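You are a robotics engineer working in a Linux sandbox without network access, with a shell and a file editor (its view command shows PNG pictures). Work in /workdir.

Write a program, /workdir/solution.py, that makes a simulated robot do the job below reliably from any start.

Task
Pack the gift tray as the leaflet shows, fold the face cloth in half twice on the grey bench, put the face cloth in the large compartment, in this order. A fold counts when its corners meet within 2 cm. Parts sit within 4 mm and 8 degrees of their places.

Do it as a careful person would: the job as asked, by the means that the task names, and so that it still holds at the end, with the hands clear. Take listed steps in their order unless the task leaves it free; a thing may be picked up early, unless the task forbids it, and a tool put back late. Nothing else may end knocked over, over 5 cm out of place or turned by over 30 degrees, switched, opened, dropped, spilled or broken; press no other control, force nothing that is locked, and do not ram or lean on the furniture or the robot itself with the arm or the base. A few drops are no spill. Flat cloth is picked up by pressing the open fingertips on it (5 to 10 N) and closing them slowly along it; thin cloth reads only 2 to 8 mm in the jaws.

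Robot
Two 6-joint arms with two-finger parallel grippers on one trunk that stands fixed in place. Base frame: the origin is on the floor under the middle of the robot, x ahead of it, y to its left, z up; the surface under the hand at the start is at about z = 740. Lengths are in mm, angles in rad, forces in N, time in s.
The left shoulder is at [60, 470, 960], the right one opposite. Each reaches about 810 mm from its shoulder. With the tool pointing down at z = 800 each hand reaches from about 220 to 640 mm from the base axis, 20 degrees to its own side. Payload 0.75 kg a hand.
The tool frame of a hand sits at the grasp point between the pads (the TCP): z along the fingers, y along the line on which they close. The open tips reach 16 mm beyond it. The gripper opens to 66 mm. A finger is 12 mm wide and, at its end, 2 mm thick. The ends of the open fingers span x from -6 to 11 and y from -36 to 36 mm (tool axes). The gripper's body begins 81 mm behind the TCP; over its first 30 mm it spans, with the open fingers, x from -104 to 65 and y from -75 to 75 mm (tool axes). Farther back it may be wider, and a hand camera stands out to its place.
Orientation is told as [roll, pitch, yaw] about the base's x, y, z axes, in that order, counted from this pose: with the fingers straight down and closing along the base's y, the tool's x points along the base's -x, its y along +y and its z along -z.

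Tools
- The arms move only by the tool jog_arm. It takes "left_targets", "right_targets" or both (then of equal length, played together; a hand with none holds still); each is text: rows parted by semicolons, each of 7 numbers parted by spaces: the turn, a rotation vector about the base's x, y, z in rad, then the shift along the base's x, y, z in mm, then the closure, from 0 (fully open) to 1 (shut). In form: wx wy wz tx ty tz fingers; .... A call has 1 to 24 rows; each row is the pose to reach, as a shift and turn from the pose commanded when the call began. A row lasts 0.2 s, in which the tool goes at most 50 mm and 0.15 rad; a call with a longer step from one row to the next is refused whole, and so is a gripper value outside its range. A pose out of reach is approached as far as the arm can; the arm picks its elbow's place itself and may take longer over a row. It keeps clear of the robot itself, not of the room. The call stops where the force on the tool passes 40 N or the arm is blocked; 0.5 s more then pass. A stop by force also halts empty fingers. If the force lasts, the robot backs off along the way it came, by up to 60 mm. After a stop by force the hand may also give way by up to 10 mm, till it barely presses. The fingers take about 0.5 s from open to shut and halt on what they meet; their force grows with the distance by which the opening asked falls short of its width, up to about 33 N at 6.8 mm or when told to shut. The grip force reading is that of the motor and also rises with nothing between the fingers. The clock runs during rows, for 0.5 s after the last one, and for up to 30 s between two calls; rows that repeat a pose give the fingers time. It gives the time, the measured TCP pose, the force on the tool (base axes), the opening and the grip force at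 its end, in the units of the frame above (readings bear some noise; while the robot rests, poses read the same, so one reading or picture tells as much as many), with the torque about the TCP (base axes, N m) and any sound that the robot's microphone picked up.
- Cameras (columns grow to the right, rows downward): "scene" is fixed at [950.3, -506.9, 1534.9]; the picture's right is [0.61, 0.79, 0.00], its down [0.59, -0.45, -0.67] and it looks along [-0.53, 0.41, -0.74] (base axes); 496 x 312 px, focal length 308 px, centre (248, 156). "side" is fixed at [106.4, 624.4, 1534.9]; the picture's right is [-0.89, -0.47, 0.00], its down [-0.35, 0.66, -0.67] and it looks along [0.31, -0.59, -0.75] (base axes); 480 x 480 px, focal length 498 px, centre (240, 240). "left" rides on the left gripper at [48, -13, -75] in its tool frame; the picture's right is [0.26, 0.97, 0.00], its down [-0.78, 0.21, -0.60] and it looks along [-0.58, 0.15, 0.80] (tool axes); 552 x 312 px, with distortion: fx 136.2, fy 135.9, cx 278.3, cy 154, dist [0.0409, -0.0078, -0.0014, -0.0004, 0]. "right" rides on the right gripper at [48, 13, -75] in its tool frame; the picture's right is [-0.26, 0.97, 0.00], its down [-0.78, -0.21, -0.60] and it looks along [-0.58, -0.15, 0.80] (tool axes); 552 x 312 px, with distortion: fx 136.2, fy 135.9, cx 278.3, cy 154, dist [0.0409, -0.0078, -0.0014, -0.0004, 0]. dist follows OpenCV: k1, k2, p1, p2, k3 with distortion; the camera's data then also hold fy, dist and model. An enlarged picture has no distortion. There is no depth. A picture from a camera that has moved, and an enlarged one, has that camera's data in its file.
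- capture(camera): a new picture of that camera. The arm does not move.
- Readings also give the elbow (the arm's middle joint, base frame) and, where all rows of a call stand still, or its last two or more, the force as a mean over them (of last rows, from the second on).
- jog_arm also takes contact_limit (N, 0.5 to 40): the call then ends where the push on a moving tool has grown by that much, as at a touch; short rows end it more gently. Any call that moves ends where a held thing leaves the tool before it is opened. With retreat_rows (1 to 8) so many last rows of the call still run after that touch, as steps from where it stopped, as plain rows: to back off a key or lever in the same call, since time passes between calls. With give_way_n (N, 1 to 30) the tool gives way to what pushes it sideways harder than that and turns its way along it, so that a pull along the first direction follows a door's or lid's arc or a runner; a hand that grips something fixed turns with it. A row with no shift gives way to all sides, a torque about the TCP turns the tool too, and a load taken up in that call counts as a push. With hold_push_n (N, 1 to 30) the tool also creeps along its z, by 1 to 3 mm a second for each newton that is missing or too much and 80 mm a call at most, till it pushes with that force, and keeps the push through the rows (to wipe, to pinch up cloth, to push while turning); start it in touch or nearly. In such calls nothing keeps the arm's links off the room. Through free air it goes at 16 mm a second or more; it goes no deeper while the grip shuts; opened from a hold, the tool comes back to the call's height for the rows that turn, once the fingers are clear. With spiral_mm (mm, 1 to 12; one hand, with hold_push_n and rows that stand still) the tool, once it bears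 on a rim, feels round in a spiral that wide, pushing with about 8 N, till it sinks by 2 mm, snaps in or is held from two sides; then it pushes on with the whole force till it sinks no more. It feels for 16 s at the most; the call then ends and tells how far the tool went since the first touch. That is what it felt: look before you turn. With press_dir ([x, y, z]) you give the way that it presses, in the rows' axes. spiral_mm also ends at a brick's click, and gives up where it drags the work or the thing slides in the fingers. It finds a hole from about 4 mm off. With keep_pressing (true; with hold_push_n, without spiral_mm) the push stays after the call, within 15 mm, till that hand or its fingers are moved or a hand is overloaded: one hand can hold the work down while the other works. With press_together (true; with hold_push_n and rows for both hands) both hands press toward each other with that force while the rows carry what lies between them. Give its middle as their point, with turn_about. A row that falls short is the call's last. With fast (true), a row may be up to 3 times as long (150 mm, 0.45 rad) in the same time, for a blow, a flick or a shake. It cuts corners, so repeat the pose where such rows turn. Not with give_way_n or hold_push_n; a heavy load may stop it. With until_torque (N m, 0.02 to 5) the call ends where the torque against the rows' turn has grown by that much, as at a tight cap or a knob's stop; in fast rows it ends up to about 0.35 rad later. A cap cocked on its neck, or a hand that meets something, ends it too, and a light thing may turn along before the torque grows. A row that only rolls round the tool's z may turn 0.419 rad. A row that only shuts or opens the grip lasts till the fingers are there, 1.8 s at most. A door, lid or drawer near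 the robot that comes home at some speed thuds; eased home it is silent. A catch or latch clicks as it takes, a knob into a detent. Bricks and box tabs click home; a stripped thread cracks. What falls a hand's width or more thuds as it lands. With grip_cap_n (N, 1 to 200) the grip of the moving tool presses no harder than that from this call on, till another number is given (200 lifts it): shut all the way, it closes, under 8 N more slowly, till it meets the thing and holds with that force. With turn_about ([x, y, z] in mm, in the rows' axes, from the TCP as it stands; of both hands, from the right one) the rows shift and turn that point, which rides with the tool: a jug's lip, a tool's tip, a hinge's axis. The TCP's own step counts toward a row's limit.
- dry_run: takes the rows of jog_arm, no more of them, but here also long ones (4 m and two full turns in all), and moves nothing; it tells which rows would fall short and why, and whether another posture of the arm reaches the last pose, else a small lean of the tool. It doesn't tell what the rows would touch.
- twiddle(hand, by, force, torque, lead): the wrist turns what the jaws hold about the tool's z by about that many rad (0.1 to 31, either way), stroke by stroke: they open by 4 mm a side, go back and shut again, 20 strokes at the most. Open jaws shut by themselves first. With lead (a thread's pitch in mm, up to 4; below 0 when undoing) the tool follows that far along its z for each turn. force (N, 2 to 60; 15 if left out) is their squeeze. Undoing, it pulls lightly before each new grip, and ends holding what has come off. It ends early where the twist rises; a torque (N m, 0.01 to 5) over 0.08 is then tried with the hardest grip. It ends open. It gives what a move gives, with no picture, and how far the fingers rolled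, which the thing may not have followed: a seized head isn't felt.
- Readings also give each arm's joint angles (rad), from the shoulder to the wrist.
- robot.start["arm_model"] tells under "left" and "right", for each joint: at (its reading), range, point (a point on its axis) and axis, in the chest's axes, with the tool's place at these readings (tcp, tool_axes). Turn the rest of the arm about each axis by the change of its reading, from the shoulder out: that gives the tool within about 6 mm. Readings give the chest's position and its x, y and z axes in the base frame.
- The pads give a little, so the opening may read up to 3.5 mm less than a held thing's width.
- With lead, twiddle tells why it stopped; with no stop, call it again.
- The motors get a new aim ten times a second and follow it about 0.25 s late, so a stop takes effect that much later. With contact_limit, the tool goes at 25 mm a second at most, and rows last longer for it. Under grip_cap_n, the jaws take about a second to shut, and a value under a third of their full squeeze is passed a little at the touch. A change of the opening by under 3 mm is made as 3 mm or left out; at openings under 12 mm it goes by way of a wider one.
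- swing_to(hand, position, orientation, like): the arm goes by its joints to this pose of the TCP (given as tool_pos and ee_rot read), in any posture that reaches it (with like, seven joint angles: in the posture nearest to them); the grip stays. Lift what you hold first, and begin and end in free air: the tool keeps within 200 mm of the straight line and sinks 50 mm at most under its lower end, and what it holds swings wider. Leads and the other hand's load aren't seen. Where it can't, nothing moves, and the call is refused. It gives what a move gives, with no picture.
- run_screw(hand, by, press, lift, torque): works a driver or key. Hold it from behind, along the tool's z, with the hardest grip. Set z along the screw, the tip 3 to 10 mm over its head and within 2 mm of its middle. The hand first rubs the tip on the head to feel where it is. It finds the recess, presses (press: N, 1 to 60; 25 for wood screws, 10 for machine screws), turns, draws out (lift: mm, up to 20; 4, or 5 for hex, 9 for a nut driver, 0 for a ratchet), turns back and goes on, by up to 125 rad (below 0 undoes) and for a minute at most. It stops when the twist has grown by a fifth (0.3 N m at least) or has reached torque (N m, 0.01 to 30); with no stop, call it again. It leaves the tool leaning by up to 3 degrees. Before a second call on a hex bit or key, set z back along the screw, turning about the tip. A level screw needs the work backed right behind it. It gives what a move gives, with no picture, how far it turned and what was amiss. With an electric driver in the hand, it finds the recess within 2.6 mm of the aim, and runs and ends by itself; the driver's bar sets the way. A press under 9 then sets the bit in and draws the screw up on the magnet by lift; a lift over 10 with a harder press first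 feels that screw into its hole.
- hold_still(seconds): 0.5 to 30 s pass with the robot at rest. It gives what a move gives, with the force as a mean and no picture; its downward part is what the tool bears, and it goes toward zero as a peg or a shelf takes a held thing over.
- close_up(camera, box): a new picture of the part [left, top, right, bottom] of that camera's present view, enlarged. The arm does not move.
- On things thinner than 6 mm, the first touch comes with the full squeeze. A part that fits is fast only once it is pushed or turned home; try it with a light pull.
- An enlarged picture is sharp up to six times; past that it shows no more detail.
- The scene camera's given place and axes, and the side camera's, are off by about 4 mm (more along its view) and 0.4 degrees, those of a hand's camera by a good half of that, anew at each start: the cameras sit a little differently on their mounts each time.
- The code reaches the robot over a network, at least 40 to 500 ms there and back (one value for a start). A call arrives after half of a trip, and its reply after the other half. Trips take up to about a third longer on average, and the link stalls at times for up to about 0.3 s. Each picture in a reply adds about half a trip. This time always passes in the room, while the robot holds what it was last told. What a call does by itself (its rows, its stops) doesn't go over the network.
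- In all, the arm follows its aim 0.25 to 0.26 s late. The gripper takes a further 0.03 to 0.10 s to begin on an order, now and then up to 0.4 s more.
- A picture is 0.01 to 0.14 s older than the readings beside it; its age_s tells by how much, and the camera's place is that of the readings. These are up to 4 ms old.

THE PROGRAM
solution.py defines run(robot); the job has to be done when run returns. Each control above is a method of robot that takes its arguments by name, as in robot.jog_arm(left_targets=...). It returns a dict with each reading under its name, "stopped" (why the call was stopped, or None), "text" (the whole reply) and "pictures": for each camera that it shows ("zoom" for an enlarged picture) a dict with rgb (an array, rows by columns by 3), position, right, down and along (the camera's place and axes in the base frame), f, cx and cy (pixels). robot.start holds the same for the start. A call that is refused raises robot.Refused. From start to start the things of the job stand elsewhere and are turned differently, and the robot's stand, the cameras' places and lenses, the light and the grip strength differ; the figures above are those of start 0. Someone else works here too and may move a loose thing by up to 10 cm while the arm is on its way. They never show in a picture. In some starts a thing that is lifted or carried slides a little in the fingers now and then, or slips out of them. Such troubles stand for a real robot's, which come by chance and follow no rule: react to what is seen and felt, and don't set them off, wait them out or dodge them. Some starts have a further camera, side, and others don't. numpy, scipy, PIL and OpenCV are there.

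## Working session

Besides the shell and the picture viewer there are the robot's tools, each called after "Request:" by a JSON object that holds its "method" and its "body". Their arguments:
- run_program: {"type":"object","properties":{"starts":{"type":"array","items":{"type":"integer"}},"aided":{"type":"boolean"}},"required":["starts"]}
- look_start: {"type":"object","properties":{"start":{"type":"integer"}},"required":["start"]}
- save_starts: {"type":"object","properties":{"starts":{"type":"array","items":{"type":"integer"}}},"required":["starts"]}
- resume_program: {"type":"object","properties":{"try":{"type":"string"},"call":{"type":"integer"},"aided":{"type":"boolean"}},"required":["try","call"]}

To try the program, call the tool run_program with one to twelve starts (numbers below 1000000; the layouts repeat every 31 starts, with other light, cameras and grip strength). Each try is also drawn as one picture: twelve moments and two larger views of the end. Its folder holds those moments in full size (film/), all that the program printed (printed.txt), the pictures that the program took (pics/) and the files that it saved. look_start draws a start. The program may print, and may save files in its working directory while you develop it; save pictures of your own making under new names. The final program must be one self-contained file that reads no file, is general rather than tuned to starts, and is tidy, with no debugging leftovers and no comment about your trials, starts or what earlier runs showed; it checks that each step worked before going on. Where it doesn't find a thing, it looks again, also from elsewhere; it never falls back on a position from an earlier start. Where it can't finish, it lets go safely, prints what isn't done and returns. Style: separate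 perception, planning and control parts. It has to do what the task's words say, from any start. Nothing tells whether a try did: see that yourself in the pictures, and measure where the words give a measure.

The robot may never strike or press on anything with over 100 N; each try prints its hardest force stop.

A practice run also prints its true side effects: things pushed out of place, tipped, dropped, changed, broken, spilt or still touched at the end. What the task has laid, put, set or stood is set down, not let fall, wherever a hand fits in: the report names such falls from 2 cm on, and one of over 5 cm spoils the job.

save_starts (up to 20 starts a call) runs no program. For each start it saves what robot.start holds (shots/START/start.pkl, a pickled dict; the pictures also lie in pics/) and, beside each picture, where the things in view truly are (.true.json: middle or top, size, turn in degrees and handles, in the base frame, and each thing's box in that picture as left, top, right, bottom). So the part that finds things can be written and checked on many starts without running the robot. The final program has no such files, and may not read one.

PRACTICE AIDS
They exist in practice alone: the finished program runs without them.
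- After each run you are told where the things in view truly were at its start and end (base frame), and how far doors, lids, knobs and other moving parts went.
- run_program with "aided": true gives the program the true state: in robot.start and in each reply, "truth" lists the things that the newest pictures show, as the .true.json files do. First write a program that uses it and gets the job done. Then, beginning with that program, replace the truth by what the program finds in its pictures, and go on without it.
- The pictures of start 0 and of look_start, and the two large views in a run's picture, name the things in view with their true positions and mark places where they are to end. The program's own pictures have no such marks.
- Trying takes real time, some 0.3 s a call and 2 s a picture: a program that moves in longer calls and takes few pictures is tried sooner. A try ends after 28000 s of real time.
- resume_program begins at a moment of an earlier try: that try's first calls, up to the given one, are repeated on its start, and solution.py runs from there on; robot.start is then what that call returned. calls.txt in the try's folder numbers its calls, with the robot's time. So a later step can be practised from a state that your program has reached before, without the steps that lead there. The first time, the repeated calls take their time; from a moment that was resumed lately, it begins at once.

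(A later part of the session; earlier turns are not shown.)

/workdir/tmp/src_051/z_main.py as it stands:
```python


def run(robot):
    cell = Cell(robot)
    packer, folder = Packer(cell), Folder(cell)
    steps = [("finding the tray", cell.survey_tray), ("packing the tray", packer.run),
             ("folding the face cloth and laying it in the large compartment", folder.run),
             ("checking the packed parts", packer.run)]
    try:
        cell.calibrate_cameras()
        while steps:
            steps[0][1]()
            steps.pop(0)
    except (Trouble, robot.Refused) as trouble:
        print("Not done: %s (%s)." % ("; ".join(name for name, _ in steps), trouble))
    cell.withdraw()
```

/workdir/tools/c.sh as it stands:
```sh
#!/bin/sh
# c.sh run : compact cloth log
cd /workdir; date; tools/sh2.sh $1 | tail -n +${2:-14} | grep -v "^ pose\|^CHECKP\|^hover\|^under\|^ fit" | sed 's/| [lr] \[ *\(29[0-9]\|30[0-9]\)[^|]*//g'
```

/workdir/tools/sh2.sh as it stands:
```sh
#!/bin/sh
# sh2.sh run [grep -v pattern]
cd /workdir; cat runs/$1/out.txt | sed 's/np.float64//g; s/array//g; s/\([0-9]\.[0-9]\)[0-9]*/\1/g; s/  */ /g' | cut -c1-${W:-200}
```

View /workdir/tmp/m.png

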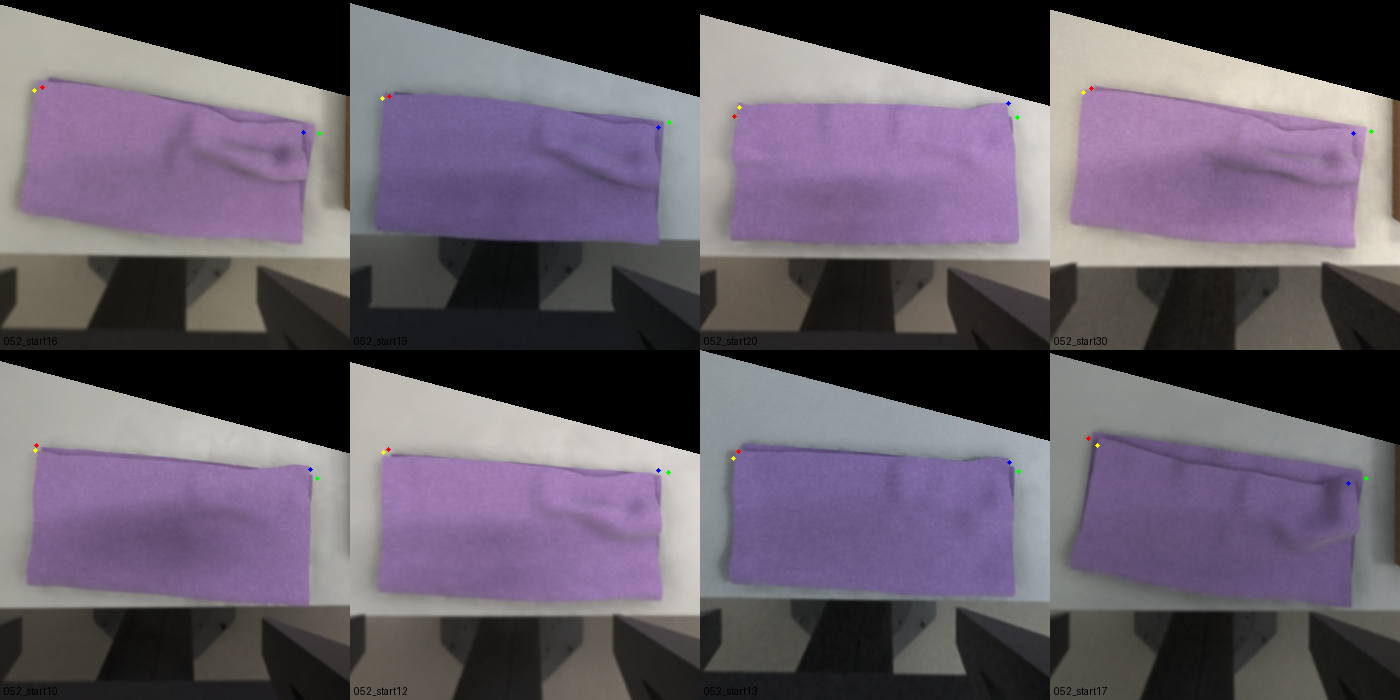

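```bash
cd /workdir && tools/c.sh 052_start18 | awk '/^pair n/{f=1} f' | grep -v "^down\|^ near\|^pair \[\|^aside\|^open\|^ first\|^ last" | sed 's/, 7[0-9][0-9]\]/]/g; s/, /,/g' | cut -c1-135 | head -60
```

```text
pair n257 t402 [[464,-39],[363,-73],[353,-234],[523,-68]] 0.3 797.0 | r [ 415.6 -128.3 981.7] o63.5 Fz-4
pinched n266 t417 [[464,-34],[382,-87],[362,-232],[524,-69]] 0.3 795.0 | r [ 401.9 -101. 747.6] o16.4 Fz10
dragged n267 t421 [[403,94],[352,13],[421,-111],[525,53]] 0.3 792.0 | r [377.8 13.5 750.5] o14.8 Fz5
free n269 t426 [[403,94],[333,28],[415,-116],[525,55]] 0.3 797.0 | r [371.5 14.7 807.4] o59.6 Fz-5
pair n277 t440 [[403,94],[333,28],[415,-116],[525,55]] 0.3 797.0 | r [379.1 -34.1 973.9] o65.5 Fz-4
pinched n287 t460 [[403,94],[332,30],[409,-107],[514,48]] 0.3 792.0 | l [421.6 2.9 743.4] o7.6 Fz12
dragged n288 t463 [[384,90],[291,52],[428,-78],[415,89]] 0.3 791.0 | l [373.1 12.7 744. ] o7.4 Fz-1
free n290 t468 [[384,91],[291,52],[418,-94],[440,107]] 0.3 790.0 | l [367.7 12.8 810.7] o60.3 Fz-4
pair n298 t481 [[384,91],[291,52],[418,-94],[440,107]] 0.3 790.0 | r [345.9 -10.1 976.4] o65.5 Fz-4
pinched n308 t497 [[383,91],[291,52],[422,-82],[454,101]] 0.4 788.0 | r [418.7 -78.2 743.6] o3.6 Fz7
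pinched n319 t520 [[383,98],[292,51],[424,-82],[458,99]] 0.4 789.0 | l [356.9 128.9 745.1] o7.7 Fz15 | r [419.6 -80.8 758.4] o3.2 Fz-3
HEM n319 t520 [[383,98],[292,51],[424,-82],[458,99]] 0.4 789.0 | l [356.9 128.9 745.1] o7.7 Fz15 | r [419.6 -80.8 758.4] o3.2 Fz-3
spread n321 t525 [[444,53,817],[277,-11],[423,-135,876],[507,-2]] 0.4 881.0 | l [422.6 42.2 867.9] o4.0 Fz-1 | r [ 420.3 -137.1 868.5] 
spread n322 t528 [[499,51,996],[395,-68,853],[475,-156,1060],[524,-4,872]] 0.2 1060.0 | l [ 471.7 55.3 1045.3] o4.0 Fz-6 | r [ 472.5 -1
spread n323 t532 [[366,67],[207,-59,663],[347,-157,835],[385,0]] 0.3 843.0 | l [344.4 58.7 827. ] o4.0 Fz2 | r [ 345.3 -157.4 825. ] o3
spread n326 t537 [[518,55,994],[459,-65,842],[494,-159,1052],[535,-1,868]] 0.2 1058.0 | l [ 490.9 61. 1044.1] o4.0 Fz-6 | r [ 490.8 -16
spread n327 t542 [[369,66],[308,-64],[349,-157,838],[349,-2]] 0.3 841.0 | l [346.3 60.9 825.1] o4.0 Fz2 | r [ 346.4 -157.7 828.6] o3.2 
spread n330 t546 [[540,55,994],[488,-68,843],[512,-161,1051],[554,-4,869]] 0.2 1058.0 | l [ 511. 62.8 1042.1] o4.0 Fz-6 | r [ 509.6 -16
spread n331 t551 [[372,68],[305,-62],[350,-162,836],[339,0]] 0.3 844.0 | l [346.4 63.1 829.4] o4.0 Fz1 | r [ 347.3 -161.9 826.9] o3.2 F
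spread n334 t554 [[378,94],[305,-62],[378,-146],[339,-2]] 0.3 796.0 | l [377.7 61.5 783.7] o4.0 Fz1 | r [ 375. -146.8 782. ] o3.2 Fz1
spread n337 t557 [[371,102],[305,-62],[391,-145],[339,-2]] 0.3 778.0 | l [374.4 60.8 756.3] o4.0 Fz2 | r [ 386.9 -146.6 758.4] o3.2 Fz2
free n339 t561 [[370,104],[305,-62],[397,-153],[339,-2]] 0.3 783.0 | l [375.2 63.7 822.4] o29.9 Fz-4 | r [ 386.4 -148.2 822. ] o29.5 Fz
 box 29010.0 [174.3 271.8] 0.7
 box 29048.0 [174.4 270.8] 0.7
STATE1 n346 t574 [[370,104],[305,-62],[397,-153],[339,-2]] 0.3 783.0 | r [335.7 -39.4 983.4] o66.1 Fz3
pinched n359 t602 [[373,105],[309,-62],[395,-143],[348,-4]] 0.3 784.0 | r [316.9 -23.3 748.2] o9.2 Fz14
hung n360 t606 [[375,87,995],[273,-13,954],[372,-16,998],[346,61,1033]] 0.2 1143.0 | r [ 328.5 16.4 1121.4] o8.6 Fz-7
trailed n362 t612 [[529,39],[410,-60],[579,-53],[514,23]] 0.3 788.0 | r [576.7 -27.7 762.5] o8.5 Fz3
free n364 t617 [[527,39],[407,-58],[576,-50],[508,28]] 0.3 786.0 | r [574.5 -32.5 813.8] o44.8 Fz-5
STATE0 n364 t617 [[527,39],[407,-58],[576,-50],[508,28]] 0.3 786.0 | r [574.5 -32.5 813.8] o44.8 Fz-5
pair n372 t631 [[527,39],[407,-58],[576,-50],[508,28]] 0.3 786.0 | r [467.5 -87.5 968.3] o63.9 Fz-4
pinched n382 t648 [[532,47],[413,-41],[569,-34],[518,32]] 0.3 788.0 | r [537.5 -16.9 748.8] o8.8 Fz9
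dragged n383 t654 [[489,-10],[338,32],[427,-86],[460,-13]] 0.3 796.0 | r [430.2 -49.8 752.3] o7.9 Fz-1
free n385 t663 [[488,-13],[335,43],[412,-113],[462,-9]] 0.3 780.0 | r [425. -50.7 813.1] o59.6 Fz-5
pair n393 t676 [[488,-13],[335,43],[412,-113],[462,-9]] 0.3 780.0 | r [393.7 -76.9 979.3] o65.5 Fz-4
pinched n403 t692 [[471,-9],[346,17],[411,-115],[456,-3]] 0.3 782.0 | r [439.9 -43. 747.2] o8.6 Fz9
dragged n404 t698 [[428,-2],[355,107],[295,-30],[407,7]] 0.2 788.0 | r [372.9 7.8 753.5] o7.9 Fz-1
free n406 t702 [[423,0],[348,118],[287,-32],[408,-2]] 0.3 783.0 | r [371.5 7.2 809.3] o60.5 Fz-5
pair n414 t716 [[423,0],[348,118],[287,-32],[408,-2]] 0.3 783.0 | r [329.9 -26.3 979.6] o63.5 Fz-4
STOP 423 stopped in row 6 (left hand): the held thing left the tool; the commanded pose is now the measured one
pinched n424 t736 [[394,10],[369,109],[311,-26],[388,-16]] 0.2 783.0 | l [360.8 -10.2 750.4] o10.6 Fz2
dragged n425 t739 [[408,3],[435,106],[318,14],[389,-17]] 0.3 784.0 | l [371. 10.5 750.1] o10.3 Fz-0
free n427 t743 [[433,-11],[443,114],[292,25],[409,-20]] 0.3 783.0 | l [371. 13.3 813.3] o59.9 Fz-5
pair n435 t758 [[433,-11],[443,114],[292,25],[409,-20]] 0.3 783.0 | r [344.1 -10.7 975.6] o63.5 Fz-4
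pinched n446 t780 [[436,-14],[466,94],[292,24],[412,-24]] 0.3 783.0 | r [423.2 -67.2 746.5] o5.0 Fz14
pinched n457 t800 [[438,-17],[465,79],[292,25],[414,-26]] 0.3 782.0 | l [458.4 81.4 744. ] o3.6 Fz10 | r [425.1 -70.1 757.1] o4.3 Fz-3
HEM n457 t800 [[438,-17],[465,79],[292,25],[414,-26]] 0.3 782.0 | l [458.4 81.4 744. ] o3.6 Fz10 | r [425.1 -70.1 757.1] o4.3 Fz-3
spread n459 t804 [[432,-105,817],[422,35,873],[302,-30],[461,-43]] 0.3 889.0 | l [413.7 32.8 869. ] o3.6 Fz-2 | r [ 417.9 -129.6 873.8]
spread n460 t807 [[476,-109,994],[466,37,1053],[464,32,804],[469,-178,811]] 0.1 1063.0 | l [ 458.5 36.3 1048.7] o4.7 Fz-7 | r [ 462.2 -
STOP 461 stopped in row 5 (left hand): the force on the tool passed its limit at 40 N (the readings are from after the stop); the comma
spread n461 t808 [[421,-103,944],[413,36,1004],[383,36],[403,-186]] 0.1 1014.0 | l [ 404.8 34.2 1000.2] o3.6 Fz-4 | r [ 411.8 -135.4 10
FAILED n461 t808 [[421,-103,944],[413,36,1004],[383,36],[403,-186]] 0.1 1014.0 | l [ 404.8 34.2 1000.2] o3.6 Fz-4 | r [ 411.8 -135.4 10
free n465 t818 [[452,-139],[420,42],[384,43],[368,-197]] 0.3 786.0 | l [412.8 40.4 762.9] o3.4 Fz2 | r [ 417. -143. 828.4] o45.2 Fz-6
FAILED n465 t818 [[452,-139],[420,42],[384,43],[368,-197]] 0.3 786.0 | l [412.8 40.4 762.9] o3.4 Fz2 | r [ 417. -143. 828.4] o45.2 Fz-6
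free n468 t822 [[453,-139],[420,60],[382,41],[368,-197]] 0.3 786.0 | l [412.8 44.3 827.2] o44.6 Fz-6 | r [ 418.1 -142.1 831.2] o45.2 Fz
STATE0 n468 t822 [[453,-139],[420,60],[382,41],[368,-197]] 0.3 786.0 | l [412.8 44.3 827.2] o44.6 Fz-6 | r [ 418.1 -142.1 831.2] o45.2 
pair n479 t848 [[453,-139],[420,60],[382,41],[368,-197]] 0.3 786.0 | r [386.5 -87.6 984.8] o64.1 Fz-5
pinched n489 t863 [[461,-139],[417,65],[376,39],[360,-189]] 0.3 778.0 | r [364.5 -76.3 746.8] o9.5 Fz13
dragged n490 t865 [[458,-77],[426,154],[385,128],[309,-100]] 0.3 779.0 | r [371.8 16. 749.5] o9.4 Fz4
free n492 t879 [[476,-84],[435,155],[391,133],[315,-95]] 0.4 780.0 | r [369.3 16.4 806.4] o60.1 Fz-5
```

```bash
cd /workdir && for s in 10 12 13 16 17 19 20 25 30; do echo == $s; tools/c.sh 052_start$s | awk '/^pair n/{f=1} /^HEM/{f=0} f' | grep "^pair n\|^pinched\|^dragged" | sed 's/, 7[0-9][0-9]\]/]/g; s/, /,/g; s/ t[0-9]* / /; s/ Fz[-0-9]*//g; s/\.[0-9]\([] ]\)/\1/g; s/\[\[[^]]*\],\[[^]]*\],//; s/ 0 7[0-9]* //' | sed '/^pair/s/|.*//' | cut -c1-72 | tr '\n' ';'; echo; done; grep "^pair \[" runs/052_start18/out.txt | sed 's/np.float64//g; s/array//g; s/\.[0-9]*//g; s/  */ /g; s/[()]//g' | head -3 | cut -c1-400
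```

```text
== 10
pair n248 [463,-201],[512,20]];pinched n260 [443,-181],[526,27]]| r [417. -68. 744] o18.2;dragged n261 [407,-92],[482,111]] 0 801 | r [371 17 747] o16.2;pair n271 [409,-101],[484,117]];pinched n282 [415,-93],[484,117]]| r [411 -78 742] o4.6;pinched n293 [423,-84],[482,106]]| l [469 105 746] o5 | r [413. -77 760];
== 12
pair n260 [516,-254],[605,-50]];pinched n269 [514,-237],[608,-48]] 0 802 | r [ 492 -118 745] o20.0;dragged n270 [467,-92],[523,114]] 0 803 | r [417 16 747. ] o18.4;pair n280 [469,-103],[531,120]];pinched n290 [474,-94],[532,120]]| r [463 -80 744. ] o3.2;pinched n301 [481,-89],[531,108]]| l [514. 108 743] o3 | r [465 -81 760];
== 13
pair n326 [396,-271],[487,-63]];pinched n336 [384,-253],[488,-58]] 0 803 | r [ 388. -137 742] o14.2;dragged n337 [388,-95],[462,106]] 0 803 | r [370 15 744] o13.5;pair n347 [397,-100],[461,108]] 0 801 ;pinched n360 [407,-87],[461,108]]| r [407 -78 743] o3.2;pinched n371 [411,-81],[464,97]]| l [463 88 745] o3 | r [405. -80 757] o;
== 16
pair n265 [518,-198],[595,15]];pinched n276 [499,-182],[613,19]]| r [501 -67 744] o14.7;dragged n277 [408,-94],[482,127]]| r [380 15 746] o13.6;pair n287 [405,-96],[485,129]];pinched n298 [415,-87],[485,129]]| r [418 -78 742] o3.8;pinched n309 [422,-81],[481,111]]| l [485 106. 744] o3 | r [418 -80 759];
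== 17
pair n299 [549,-155],[570,74]];pinched n308 [517,-143],[586,74]]| r [496 -29 753] o17.5;dragged n309 [449,-89],[552,108]]| r [427 23 756] o16.1;pair n319 [446,-93],[555,109]] 0 801 ;pinched n328 [454,-101],[547,108]]| l [446 34 756] o19.2;dragged n329 [492,-100],[509,106]] 0 803 | l [427 13 762] o16.8;pair n339 [498,-104],[515,109]];pinched n351 [498,-90],[515,109]]| r [497 -83 743] o3.8;pinched n362 [503,-87],[521,105]]| l [510 101. 744] o6 | r [498 -84 761];
== 19
pair n350 [481,-269],[602,-74]];pinched n361 [478,-257],[611,-75]] 0 800 | r [ 487 -132 749] o18.5;dragged n362 [410,-96],[455,114]] 0 803 | r [355 15 752] o17.2;pair n372 [411,-105],[451,123]];pinched n383 [414,-94],[451,123]]| r [409 -86 743] o3.6;pinched n396 [418,-87],[450,111]]| l [445 104 744] o3 | r [410 -87. 762];
== 20
pair n307 [394,-218],[488,-10]];pinched n316 [395,-205],[494,-9]]| r [380 -82 749] o21.6;dragged n317 [400,-105],[493,82]] 0 800 | r [371 13 753] o18.7;pair n327 [401,-109],[494,84]];pinched n337 [407,-111],[496,87]]| l [387 14 754] o18.5;dragged n338 [412,-106],[452,109]]| l [372. 9 756] o16.5;pair n348 [417,-108],[449,135]];pinched n358 [425,-95],[449,135]]| r [416 -86 744] o3.1;pinched n369 [429,-88],[451,118]]| l [439 115 745] o5 | r [416 -87. 760];
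== 25
pair n244 [370,-66],[507,110]];pinched n251 [355,-71],[515,110]]| l [395 64 760] o17.3;dragged n252 [357,-71],[501,120]]| l [386 42. 766] o14.6;pair n262 [360,-76],[501,121]];pinched n272 [364,-84],[497,121]]| l [378 58 751] o20.0;dragged n273 [387,-88],[463,138]]| l [376 38 755] o17.8;pair n283 [406,-102],[466,140]];pinched n297 [412,-89],[469,137]]| r [414 -79 743] o4.1;pinched n310 [420,-84],[471,123]]| l [465 122 743] o4 | r [415 -78 763] ;
== 30
pair n226 [516,-162],[630,30]];pinched n234 [514,-151],[640,27]]| r [520. -28 753] o19.8;dragged n235 [481,-96],[519,114]]| r [426 16 756] o18.1;pair n245 [475,-105],[519,118]];pinched n258 [483,-92],[519,118]]| r [478 -80 745] o5.0;pinched n271 [486,-87],[513,107]]| l [513 104 741] o3 | r [478 -82. 760];
pair [[[535, -70], 168, 0, [432, 18 ], -126, 1, [ 459, -236], 75, 1, [ 348, -105], -39, 1, [ 358, -237], -0, 1], [[534, -73], 169, 0, [ 356, -239], -0, 1, [ 349, -107], -39, 1, [ 455, -230], 78, 6], [[ 357, -238], -0, 1, [534, -72], 169, 1]]
pair [[[536, 54], 157, 0, [ 422, -119], 43, 1, [327, -14], -19, 3], [[538, 50 ], 158, 0, [ 422, -122], 43, 1, [327, -5], -23, 4, [334, 100], -52, 7], [[ 422, -120], 43, 1, [537, 52], 158, 1]]
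pair [[[365, 157], -147, 0, [460, 107], 181, 0, [426, -98], 65, 1, [258, 22], -54, 3, [466, -12], 148, 4], [[369, 157], -149, 0, [ 427, -101], 65, 0, [464, 115], -178, 2, [467, -10], 149, 5, [263, 21], -46, 6], [[ 426, -100], 65, 1, [367, 157], -148, 1]]
```

```bash
cd /workdir && wc -l src/* && cat src/g_folding.py
```

```text
   181 src/a_geometry.py
    75 src/b_models.py
   504 src/c_perception.py
    69 src/c_perception2.py
   152 src/d_planning.py
   114 src/d_planning2.py
   146 src/e_control.py
   454 src/f_packing.py
   364 src/g_folding.py
    17 src/z_main.py
  2076 total


class Folder:
    """Folds the cloth twice and lays it in the tray."""

    HEM, INSIDE, SPAN, BIAS, PRESS = 16.0, 8.0, 208.0, 6.0, 11.0

    def __init__(self, cell):
        self.cell, self.world, self.eyes, self.motion = cell, cell.world, cell.eyes, cell.motion
        self.hands = (cell.right, cell.left)
        self.folds, self.trails, self.centre = 0, 0, None

    def log(self, tag):  #D
        pass  #D
  #D
    def run(self):
        """Looks the cloth over before each step, and goes back a step where it does not lie as it should."""
        for _ in range(16):
            outline = self.look_over() if self.folds else None
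            self.log("STATE%d" % self.folds)
            if self.folds == 0:
                self.folds = int(self.take_hem(self.find_hem()) and self.fold_once())
            elif not is_folded(outline, self.folds):
                self.folds -= 1
                if self.folds == 0:
                    self.loosen()
            elif self.folds == 1:
                self.fold_twice(outline)
                self.folds = 2
            elif in_compartment(outline, self.world.place_of(self.cell.tray)):
                return
            else:
                self.stow(*outline.box())
            self.let_go()
        raise Trouble("the face cloth did not stay folded")

    @property
    def site(self):
        """Where the middle of the once folded cloth's open edge is to lie."""
        return np.array([self.cell.front + 134, max(-50.0, self.cell.beside + 185)])

    @property
    def middle(self):
        """A place between the arms round which there is room for the loose cloth."""
        return np.maximum(self.site, [0, 15])

    def outline(self, hand, centre, radius, layers=1):
        view = self.eyes.look(hand.name, np.r_[centre, BENCH] + ring(radius, 0))
        return ClothOutline(view, self.world.camera(view), centre, radius, BENCH + LAYER * (layers + 0.5) / 2)

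    def corner_near(self, hand, expected, radius, arm=30):
        """The corner that the hand sees nearest to the expected one, or None."""
        found = [corner for corner in self.outline(hand, expected.place, radius + 60).corners(arm)
                 if norm(corner.place - expected.place) < radius and abs(wrap(corner.yaw - expected.yaw)) < 0.7]
        print("  near", hand.name, expected.place, [(c.place, np.degrees(c.yaw), c.flaw) for c in found])  #D
        return min(found, key=lambda corner: norm(corner.place - expected.place) / 10 + corner.flaw, default=None)

    def locate(self):
        """The middle of the cloth, looked for from more places until it is seen."""
        cell = self.cell
        plan = Plan(WORK_AREA[0] - 60, WORK_AREA[1] + 60, 6.0)
        for number in range(4):
            poses = {hand: lookouts(hand.name)[number if number < 3 or hand is cell.right else 0] for hand in self.hands}
            for hand in self.hands[::-1]:
                if number:
                    cell.travel(hand, poses[hand])
                else:
                    cell.rest(hand)
            mask = covered_bench(self.world, [self.eyes.look(name) for name in HANDS], plan, ["purple"])
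            if mask.sum() * plan.cell ** 2 > 6000:
                return np.median(plan.places[mask], axis=0)
        raise Trouble("the face cloth was not found")

    def survey(self, hand, centre, layers=1, yaw=None):
        """The cloth's whole outline as a hand sees it from above."""
        self.cell.rest(*[other for other in self.hands if other is not hand])
        pose = viewpoint(hand.arm, centre, 250, yaw)
        self.cell.travel(hand, reachable(hand.arm, pose + np.r_[25 * tool_frame(pose)[:3, 0], 0, 0, 0]), Hand.WIDEST)
        return self.outline(hand, centre, 230, layers)

    def look_over(self):
        """The folded cloth's outline as the hand that is to take it next sees it."""
        cell = self.cell
        hand, yaw = cell.right, np.pi * (self.folds == 1)
        if self.folds == 2:
            cell.rest(cell.left)
            cell.look_at_tray()
        for attempt in range(3):
            outline = self.survey(hand, self.centre, 2 * self.folds, yaw)
            print("  box", outline.area, outline.area > 6000 and outline.box()[1], outline.clear.mean())  #D
            seen = outline.points.mean(axis=0) if outline.area > 6000 else self.locate()
            moved, self.centre = norm(seen - self.centre), seen
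            if moved < 35 and (attempt or is_folded(outline, self.folds)):
                break
        return outline

    def pinch(self, hand, pose, gap, height):
        """Presses the open fingertips on the cloth and closes them along it. Returns where, or None if they miss it."""
        self.motion.set_jaws({hand: gap})
        free = hand.push
        while height > -13:
            if self.motion.follow({hand: [np.r_[pose[:2], BENCH + height, pose[3:]]]}, step=8, press=True):
                return None
            self.log("down")
            lacking = self.PRESS - (hand.push - free)
            if lacking < 2 or hand.pose[2] - BENCH - height > 11:
                break
            height -= np.clip(lacking / 2, 2, 5)
        touched = hand.pose[:2]
        self.motion.set_jaws({hand: 0.0}, rows=8)
        self.motion.set_jaws({hand: 0.0})
        self.log("pinched")
        return touched if self.holding(hand) else None

    def scoop(self, hand, place, inward):
        """Slides one fingertip along the bench under a fold, and brings the other one down on top of it."""
        gap = 58.0
        hover = scoop_pose(hand.arm, place, inward, -12, gap, BENCH + 7)
        self.cell.travel(hand, raised(hover, 25), gap)
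        self.motion.follow({hand: [hover]}, step=9)
        self.motion.settle({hand: hover}, 2.5, 1)
        self.log("hover")
        under = scoop_pose(hand.arm, place, inward, 18, gap, BENCH + 7 + hand.pose[2] - hover[2])
        if self.motion.follow({hand: [under]}, step=4, hold_push_n=1.5, press_dir=[0, 0, -1]):
            return False
        self.log("under")
        level = hand.pose[2] - gap / 2 * np.sin(SCOOP_LEAN)
        self.motion.follow({hand: [scoop_pose(hand.arm, place, inward, 38, 12, level + 3)]}, step=3, gaps={hand: 12.0})
        self.motion.set_jaws({hand: 0.0}, rows=2)
        self.log("scooped")
        return self.holding(hand)

    @staticmethod
    def holding(*hands):
        return all(1.2 < hand.opening < 40 and hand.gap == 0 for hand in hands)

    def release(self, *hands, gap=30.0, rows=5):
        self.motion.set_jaws({hand: gap for hand in hands}, rows=rows)
        self.log("open")
        self.motion.follow({hand: [raised(hand.pose, 25), reachable(hand.arm, raised(hand.pose, 70))] for hand in hands},
                           step=14)
        self.log("free")

    def let_go(self):
        """Frees the hands if a step has failed. Cloth that hangs from a hand is laid down first."""
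        for hand in sorted(self.hands, key=self.holding):
            if hand.gap < 20 or hand.pose[2] < BENCH + 45:  #D
                self.log("FAILED")
            if self.holding(hand) and hand.pose[2] > BENCH + 45:
                if self.folds == 0 and not self.holding(*self.hands):
                    self.trail(hand)
                    continue
                holders = [other for other in self.hands if self.holding(other)]
                self.motion.follow({other: [reachable(other.arm, raised(other.pose, BENCH + 30 - other.pose[2]))]
                                    for other in holders}, step=14)
            if hand.gap < 20 or hand.pose[2] < BENCH + 45:
                self.release(hand, gap=45.0)

    def take_edge(self, hand, corner, side):
        """Pinches the side edge by a corner, having looked at it from high and from close above."""
        def pose(height):
            return edge_pose(hand.arm, corner, side, self.INSIDE, self.HEM, BENCH + height, 0.12)

        for height, radius in ((120, 110), (44, 25)):
            self.cell.travel(hand, pose(height), Hand.WIDEST)
            corner = self.corner_near(hand, corner, radius)
            if corner is None:
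                return False
        return self.pinch_at(hand, pose(0), 36.0, 1) is not None

    def pinch_at(self, hand, pose, gap, layers):
        hover = raised(pose, 18 + LAYER * layers)
        self.cell.go(hand, [raised(hover, 12), hover], step=12, gaps={hand: gap})
        self.motion.settle({hand: hover}, 2.0)
        return self.pinch(hand, pose, gap, 5.0 * layers - 8)

    def take_heap(self, place, gap):
        """Pinches the cloth at a place with the hand that reaches it best, and returns that hand."""
        cell = self.cell
        poses = {hand: best_pose(hand.arm, place, BENCH + 12, hand.arm.bearing(place) + np.array([0, -0.5, 0.5]),
                                 cell.far, hand.pose) for hand in self.hands}
        hand = min(self.hands, key=lambda hand: poses[hand][1])
        cell.rest(*[other for other in self.hands if other is not hand])
        cell.travel(hand, raised(poses[hand][0], 70), Hand.WIDEST)
        self.pinch(hand, poses[hand][0], gap, 10.0)
        return hand

    def drag(self, grip, shift, turned=0.0, gap=Hand.WIDEST, lift=2.0):
        """Grips the cloth at a place and slides it over the bench."""
        hand = self.take_heap(grip, gap)
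        if self.holding(hand):
            here = hand.pose
            end = make_pose(here[:2] + shift, here[2] + lift, here[3] + turned, here[4:])
            self.cell.go(hand, [reachable(hand.arm, end)], step=16)
            self.log("dragged")
        self.release(hand, gap=60.0)

    def trail(self, hand):
        """Lets the cloth hang from one hand and draws it out on the bench."""
        first, last = trail_ends(hand.name, self.middle, self.trails)
        self.trails += 1
        self.cell.rest(*[other for other in self.hands if other is not hand])
        here = hand.pose

        def pose(place, height):
            return reachable(hand.arm, make_pose(place, BENCH + height, here[3]))

        self.cell.go(hand, [pose(here[:2], max(200, here[2] - BENCH)), pose(here[:2], 380), pose(first, 380)], step=30)
        self.log("hung")
        self.cell.go(hand, [pose(first, 345), pose(first + 0.85 * (last - first), 70), pose(last, 22)], step=22)
        self.log("trailed")
        self.release(hand, gap=45.0)

    def loosen(self):
        """Takes the cloth up and draws it out, so that other parts of it show."""
        hand = self.take_heap(self.locate(), 44.0)
        if self.holding(hand):
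            self.trail(hand)
        else:
            self.release(hand, gap=45.0)

    def find_hem(self):
        """Brings two neighbouring corners to where the hands can take them, and returns them."""
        goal = self.middle + [35, 0]
        for _ in range(8):
            centre = self.locate()
            outlines = [self.survey(hand, centre) for hand in self.hands[::-1]]
            pair = corner_pair([outline.corners() for outline in outlines])
            print("pair", [[(c.place, np.degrees(c.yaw), c.flaw) for c in cs] for cs in [o.corners() for o in outlines] + [pair or []]])  #D
            self.log("pair")
            if pair is None:
                self.loosen()
                continue
            line, middle = pair[1].place - pair[0].place, (pair[0].place + pair[1].place) / 2
            turned = wrap(np.pi / 2 - angle_of(line))
            if norm(middle - goal) < 60 and abs(turned) < 0.45:
                return pair
            grip = middle + 72 * heading(angle_of(line) + np.pi / 2)
            turned = np.clip(turned, -1.3, 1.3)
            self.drag(grip, goal + 72 * heading(angle_of(line) + turned + np.pi / 2) - grip, turned)
        raise Trouble("the face cloth could not be laid out")

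    def take_hem(self, pair):
        """Pinches both ends of a hem."""
        right, left = self.hands
        self.cell.rest(left)
        if not self.take_edge(right, pair[0], -1):
            return False
        aside = reachable(right.arm, make_pose(right.pose, BENCH + 22, np.pi, (0, 0.5)))
        self.cell.go(right, [raised(right.pose, 14), aside])
        self.log("aside")
        return self.holding(right) and self.take_edge(left, pair[1], 1) and self.holding(right)

    def spread(self, ends, span, *stations, step=25):
        """Moves both hands with the hem through stations. Tells whether they got there with it."""
        paths = {hand: [hem_pose(hand.arm, ends, OWN_SIDE[hand.name], span, *station) for station in stations]
                 for hand in self.hands}
        stopped = self.motion.follow(paths, step=step)
        self.log("spread")
        return not stopped and self.holding(*self.hands)

    def lay_lower_half(self):
        """Hangs the cloth from the held hem and lays its lower half on the bench, anew if that lies askew.

        Returns the lower corners, or None if the hem was lost.
        """
        wanted = [Corner(self.site + [0, side * CLOTH / 2], yaw) for side, yaw in ((-1, np.pi / 2), (1, np.pi))]
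        ends = [corner.place for corner in wanted]
        if not self.spread(ends, self.SPAN - 28, (-15, 130, 0.1)):
            return None
        for attempt in range(3):
            span, ahead = self.SPAN + 8 + 5 * attempt, 20 * attempt
            if not (self.spread(ends, span, (0, 220, 0.2), (-30, 325, 0.2), (-65 - ahead, 305, 0.2)) and self.spread(
                    ends, span, (-15 - ahead, 250, 0.2), (83, 190, 0.2), (150, 120, 0.2), (110, 120, 0.2), (60, 85, 0.25))):
                return None
            lower = [self.corner_near(hand, corner, 70, 26) for hand, corner in zip(self.hands, wanted)]
            if all(lower) and lies_straight(*lower):
                break
        return [seen or corner for seen, corner in zip(lower, wanted)]

    def fold_once(self):
        """Lays the held hem on the opposite one, a little to the left, since the next fold draws it to the right."""
        self.log("HEM")
        lower = self.lay_lower_half()
        if lower is None:
            return False

        def ends():
            return [corner.place + self.BIAS * np.array([0.35 * side, 1]) for corner, side in zip(lower, (-1, 1))]

        if not self.spread(ends(), self.SPAN, (self.HEM + 12, 45, 0.1), step=12):
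            return False
        lower = [self.corner_near(hand, corner, 30, 26) or corner for hand, corner in zip(self.hands, lower)]
        if not self.spread(ends(), self.SPAN, (self.HEM, 17, 0.0), step=12):
            return False
        self.release(*self.hands)
        self.centre = np.mean(ends(), axis=0) - [CLOTH / 4, 0]
        return True

    def fold_twice(self, outline):
        """Lays the right end of the once folded cloth on its left end, moving along the first fold."""
        hand = self.cell.right
        first, last = fold_ends(outline)
        way = unit(last - first)

        def pose(place, height, lean):
            return reachable(hand.arm, make_pose(place, BENCH + height, angle_of(way) + np.pi / 2, lean * way), angle_of(way))

        for height, reach in ((120, 30), (50, 12)):
            self.cell.travel(hand, pose(first + 12 * way, height, 0.24), Hand.WIDEST)
            first = self.outline(hand, first, 80, 2).edge_at(first, -way, 70, reach)
            print("  first", first, np.degrees(angle_of(way)))  #D
        touched = self.pinch_at(hand, pose(first + 12 * way, 0, 0.24), 46.0, 2)
        if touched is None:
            return
        start = hand.pose[:2]

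        def over(*stations):
            flap = (touched - first) @ way + 8.5 + 1.5 * hand.opening
            path = [pose(start + share * ((last - start) @ way - flap) * way, height, 0.24 - 0.44 * share)
                    for share, height in stations]
            moved = self.cell.go(hand, path, step=15)
            self.log("arc")
            return path[-1] if moved and self.holding(hand) else None

        if over((0.05, 60), (0.25, 102), (0.5, 118), (0.6, 114)) is None:
            return
        last = self.outline(hand, last, 80, 2).edge_at(last, way, 70, 30)
        print("  last", last)  #D
        end = over((0.8, 92), (0.95, 55), (1, 26))
        if end is None:
            return
        self.motion.settle({hand: end}, 2.0, 1)
        self.motion.follow({hand: [hand.pose + np.r_[14 * way, 6, 0, 0, 0]]}, step=3, gaps={hand: 30.0})
        self.log("open")
        self.cell.go(hand, [raised(hand.pose, 30), raised(hand.pose, 70)], step=14)
        self.log("free")
        self.centre = last - CLOTH / 4 * way

    def stow(self, corners, sides):
        """Takes the stack by its last fold, and draws it over the tray's wall into the large compartment."""
        cell, hand = self.cell, self.cell.right
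        if not self.scoop(hand, (corners[0].place + corners[3].place) / 2, corners[0].yaw):
            return
        start, end = hand.pose, self.world.place_of(cell.tray) @ frame(LARGE_COMPARTMENT)

        def pose(place, height, yaw, lean):
            return reachable(hand.arm, make_pose(place, BENCH + height, yaw, lean * heading(yaw + np.pi / 2)))

        def inside(*stations):
            return [pose(apply(end, np.array([0, y, 0])), height, yaw_of(end), lean) for y, height, lean in stations]

        gate = inside((205, 45, 0.55))[0]
        steer = np.clip(wrap(angle_of(start[:2] - gate[:2]) - np.pi / 2), -0.45, 0.45)
        approach = [pose(start[:2] + share * (gate[:2] - start[:2]), height, steer, 0.6) for share, height in ((0.25, 35), (0.8, 40))]
        for path in (approach + [gate], inside((150, 62, 0.5), (70, 62, 0.5)), inside((10, 45, 0.45), (-34, 26, 0.45))):
            moved = cell.go(hand, path, step=18)
            self.log("stow")
            self.centre = hand.pose[:2] + [0, 35]
            if not (moved and self.holding(hand)):
                return
        self.motion.set_jaws({hand: 32.0}, rows=4)
        cell.go(hand, [drawn_back(hand.pose, 30), raised(drawn_back(hand.pose, 45), 50)], step=16)
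        self.log("free")
```

```bash
cd /workdir && cat src/d_planning2.py src/z_main.py
```

```text
CLOTH = 272.0
LAYER = 6.0
SCOOP_LEAN = 0.82
OWN_SIDE = {"left": 1, "right": -1}


def reachable(arm, pose, way=None):
    """The pose, leaned that way, or else away from the shoulder, as far as it takes to reach it."""
    away = np.r_[0, 0, 0, 0, 0.02 * heading(arm.bearing(pose) if way is None else way)]
    while arm.stretch(pose) > REACH and norm(pose[4:]) < 1:
        pose = pose + away
    return turned_near(pose, arm)


def in_the_way(spots, shape, place, pose, gap, margin):
    """Which places lie within a margin of a part, or of where the fingers come down that take it in this pose."""
    x, y, _ = (apply(inverse(tool_frame(pose)), np.c_[spots, np.full(len(spots), pose[2])]) - FINGERTIPS).T
    return (distance_to(shape, place, spots) < margin) | ((abs(x) < 17 + margin) & (abs(y) < gap / 2 + 4 + margin))


def clearing_slide(cloth, crowded, others, front):
    """A short slide that takes the cloth's places off one thing and not on to others; each is a shape and its place."""
    def crowding(shift):
        return sum(weight * (np.maximum(25 - distance_to(*thing, cloth + shift), 0) ** 2).sum()
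                   for weight, thing in [(4, crowded)] + [(1, other) for other in others]
                   ) + (np.maximum(front - cloth[:, 0] - shift[0], 0) ** 2).sum()

    return min((90 * heading(angle) for angle in np.arange(16) * np.pi / 8), key=crowding)


def corner_pair(seen):
    """Of the corners seen from two places, the likeliest two ends of one hem, anticlockwise; or None.

    A corner that lies on the bench shows at the same place from both; the tip of a raised fold does not.
    """
    corners = [Corner(corner.place, corner.yaw, corner.flaw + 4) for corner in seen[0] + seen[1]]
    for first, second in itertools.product(*seen):
        apart = norm(first.place - second.place)
        if apart < 16:
            corners.append(Corner((first.place + second.place) / 2, first.yaw + wrap(second.yaw - first.yaw) / 2,
                                  (first.flaw + second.flaw) / 2 + (apart / 8) ** 2))
    choices = []
    for first, second in itertools.permutations(corners, 2):
        line = second.place - first.place
        bends = abs(wrap(np.array([first.yaw, second.yaw - np.pi / 2]) - angle_of(line)))
        if 140 < norm(line) < CLOTH + 25 and bends.max() < 1.25:
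            cost = first.flaw + second.flaw + max(0.0, CLOTH - 25 - norm(line)) / 20 + (bends ** 2).sum()
            choices.append((cost + abs(wrap(angle_of(line) - np.pi / 2)) / 2, first, second))
    return min(choices, key=lambda choice: choice[0])[1:] if choices else None


def edge_pose(arm, corner, side, inside, back, z, lean):
    """A pose by the left (side 1) or right (side -1) end of a hem that closes along it, the camera beyond it.

    It lies inside from the side edge and back from the hem, and leans inward.
    """
    inward, backward = corner.yaw + np.pi / 2 * np.array([side > 0, side < 0])
    place = corner.place + inside * heading(inward) + back * heading(backward)
    return reachable(arm, make_pose(place, z, backward, lean * heading(inward)))


def hem_pose(arm, ends, side, span, back, height, lean):
    """The pose of the left (side 1) or right (side -1) of two hands that hold a hem so far back from two places."""
    line = unit(ends[1] - ends[0])
    backward = angle_of(line) + np.pi / 2
    place = (ends[0] + ends[1] + side * span * line) / 2 + back * heading(backward)
    return reachable(arm, make_pose(place, BENCH + height, backward, -0.25 * side * line - lean * heading(backward)))


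def lies_straight(right, left):
    """Whether these two corners end a hem that lies stretched out across the bench."""
    line = left.place - right.place
    bends = wrap(np.array([np.pi / 2, right.yaw, left.yaw - np.pi / 2]) - angle_of(line))
    return abs(norm(line) - CLOTH) < 14 and abs(bends).max() < 0.17


def fold_ends(outline):
    """The middles of the right and the left end of the once folded cloth, on a line that runs along its fold."""
    corners, sides = outline.box()
    near = heading(corners[0].yaw + np.pi / 2)
    fold = [outline.edge_at(corners[3].at(0, share * sides[1]), near, 80, 20) for share in (0.22, 0.78)]
    way = unit(fold[1] - fold[0])
    middle = np.mean(fold, axis=0) + CLOTH / 4 * heading(angle_of(way) - np.pi / 2)
    return [outline.edge_at(middle + side * sides[1] / 2 * way, side * way, 70, 25) for side in (-1, 1)]


def scoop_pose(arm, place, inward, inside, gap, z):
    """A pose that leans toward a fold at this place, with the lower fingertip so far inside it and at the level z."""
    middle = place + (inside + gap / 2 * np.cos(SCOOP_LEAN)) * heading(inward)
    return reachable(arm, make_pose(middle, z + gap / 2 * np.sin(SCOOP_LEAN), inward - np.pi / 2,
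                                    SCOOP_LEAN * heading(inward)), inward)


def trail_ends(hand, site, number):
    """Where a hanging cloth first touches the bench, and where the hand ends that draws it out."""
    ways = ([((-40, 330), (30, -30)), ((-80, 130), (190, 90)), ((30, -10), (-20, 350))] if hand == "left"
            else [((-80, 0), (170, -40))])
    return site + np.array(ways[number % len(ways)])


def is_folded(outline, folds):
    """Whether the outline is that of the cloth with all its corners together after so many folds."""
    if outline.area < 6000:
        return False
    sides = outline.box()[1]
    excess = sides - (CLOTH / 2, CLOTH / folds)
    return outline.area > 0.85 * sides.prod() and -10 < excess.min() and (excess < (24 if folds == 1 else 28, 30)).all()


def in_compartment(outline, tray):
    local = apply(inverse(tray), np.c_[outline.points, np.full(len(outline.points), BENCH)]) - LARGE_COMPARTMENT
    return bool((abs(local[:, :2]) < COMPARTMENT_SIZE / 2 + 3).all())


def run(robot):
    cell = Cell(robot)
    folder = Folder(cell)
    packer = Packer(cell, folder)
    steps = [("finding the tray", cell.survey_tray), ("packing the tray", packer.run),
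             ("folding the face cloth and laying it in the large compartment", folder.run),
             ("checking the packed parts", packer.run)]
    try:
        cell.calibrate_cameras()
        while steps:
            steps[0][1]()
            steps.pop(0)
    except (Trouble, robot.Refused) as trouble:
        print("Not done: %s (%s)." % ("; ".join(name for name, _ in steps), trouble))
    cell.withdraw()
```

```bash
cd /workdir && cat src/c_perception2.py
```

```text
class Corner:
    """A square corner of the cloth. The cloth fills the quarter turn that follows yaw; a low flaw marks a clear one."""

    def __init__(self, place, yaw, flaw=0.0):
        self.place, self.yaw, self.flaw = place, yaw, flaw

    def at(self, first, second):
        """The place that lies so far along its first and its second edge."""
        return self.place + first * heading(self.yaw) + second * heading(self.yaw + np.pi / 2)


class ClothOutline:
    """The outline that the cloth has in a view if it lies at the level z: points 1 mm apart, anticlockwise."""

    def __init__(self, view, camera, centre, radius, z):
        plan = Plan(centre - radius, centre + radius, 1.0)
        mask = (plan.drawn(view, camera, view.coloured(["purple"]), z) > 0.5).astype(np.uint8)
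        mask = cv2.morphologyEx(cv2.morphologyEx(mask, cv2.MORPH_CLOSE, plan.disc(5)), cv2.MORPH_OPEN, plan.disc(3))
        self.area = float(mask.sum())
        self.points, self.clear = np.zeros((0, 2)), np.zeros(0, bool)
        if self.area < 600:
            return
        points = ndimage.gaussian_filter1d(plan.outlines(mask)[0][::-1], 1.2, axis=0, mode="wrap")
        lengths = np.r_[0, np.cumsum(norm(np.diff(points, axis=0)))]
        self.points = np.array([np.interp(np.arange(lengths[-1]), lengths, column) for column in points.T]).T
        outward = unit(np.roll(self.points, -3, axis=0) - np.roll(self.points, 3, axis=0))[:, ::-1] * [1, -1]
        beside = np.c_[self.points + 6 * outward, np.full(len(outward), z)]
        level = view.sample((view.log - view.white).mean(axis=2), view.pixels(apply(inverse(camera), beside))[None])[0]
        self.clear = (level > -0.82) & (abs(self.points - centre) < radius - 3).all(axis=1)

    def corners(self, arm=36, bluntness=3.5):
        """The places where two straight stretches of that length meet squarely, the clearest first."""
        count = len(self.points)
        if count < 3 * arm:
            return []
        lines, flaws = [], 0.0
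        for way in (1, -1):
            index = (np.arange(count)[:, None] + way * np.arange(int(1.5 * bluntness) + 1, arm)) % count
            stretch = self.points[index]
            middle = stretch.mean(axis=1)
            along = unit(np.einsum("k,nkc->nc", np.linspace(-1, 1, index.shape[1]), stretch))
            lines.append((middle, along))
            bend = abs(cross(along[:, None], stretch - middle[:, None])).max(axis=1)
            flaws = flaws + (bend / 2.0) ** 2 + 12 * (1 - self.clear[index].mean(axis=1))
        (first_middle, first), (second_middle, second) = lines
        sine = cross(first, second)
        places = first_middle + first * (cross(second_middle - first_middle, second) / np.maximum(sine, 0.1))[:, None]
        skew = np.arctan2(sine, (first * second).sum(axis=1)) - np.pi / 2
        flaws = flaws + (skew / 0.2) ** 2 + (norm(places - self.points) / bluntness) ** 2
        best = np.flatnonzero((flaws < 9) & (flaws == ndimage.minimum_filter1d(flaws, arm, mode="wrap")))
        return sorted((Corner(places[k], angle_of(first[k]) + skew[k] / 2, flaws[k]) for k in best),
                      key=lambda corner: corner.flaw)

    def edge_at(self, place, outward, length, reach):
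        """The place, moved outward or inward on to the outline's stretch of that length around it, if that is seen."""
        offsets = self.points[self.clear] - place
        offsets = offsets[(abs(cross(outward, offsets)) < length / 2) & (abs(offsets @ outward) < reach)] @ outward
        return place + np.median(offsets) * outward if len(offsets) > 12 else place

    def box(self):
        """The corners of the least rectangle round the outline, anticlockwise from the far right one, and its sides."""
        centre, sides, degrees = cv2.minAreaRect(self.points.astype(np.float32))
        yaw = wrap(np.radians(degrees), np.pi / 2)
        sides = np.array(sides if abs(wrap(np.radians(degrees) - yaw, np.pi)) < 1 else sides[::-1])
        corners = [Corner(centre + x * sides[0] / 2 * heading(yaw) + y * sides[1] / 2 * heading(yaw + np.pi / 2),
                          yaw + (k + 1) * np.pi / 2) for k, (x, y) in enumerate(((1, -1), (1, 1), (-1, 1), (-1, -1)))]
        return corners, sides
```

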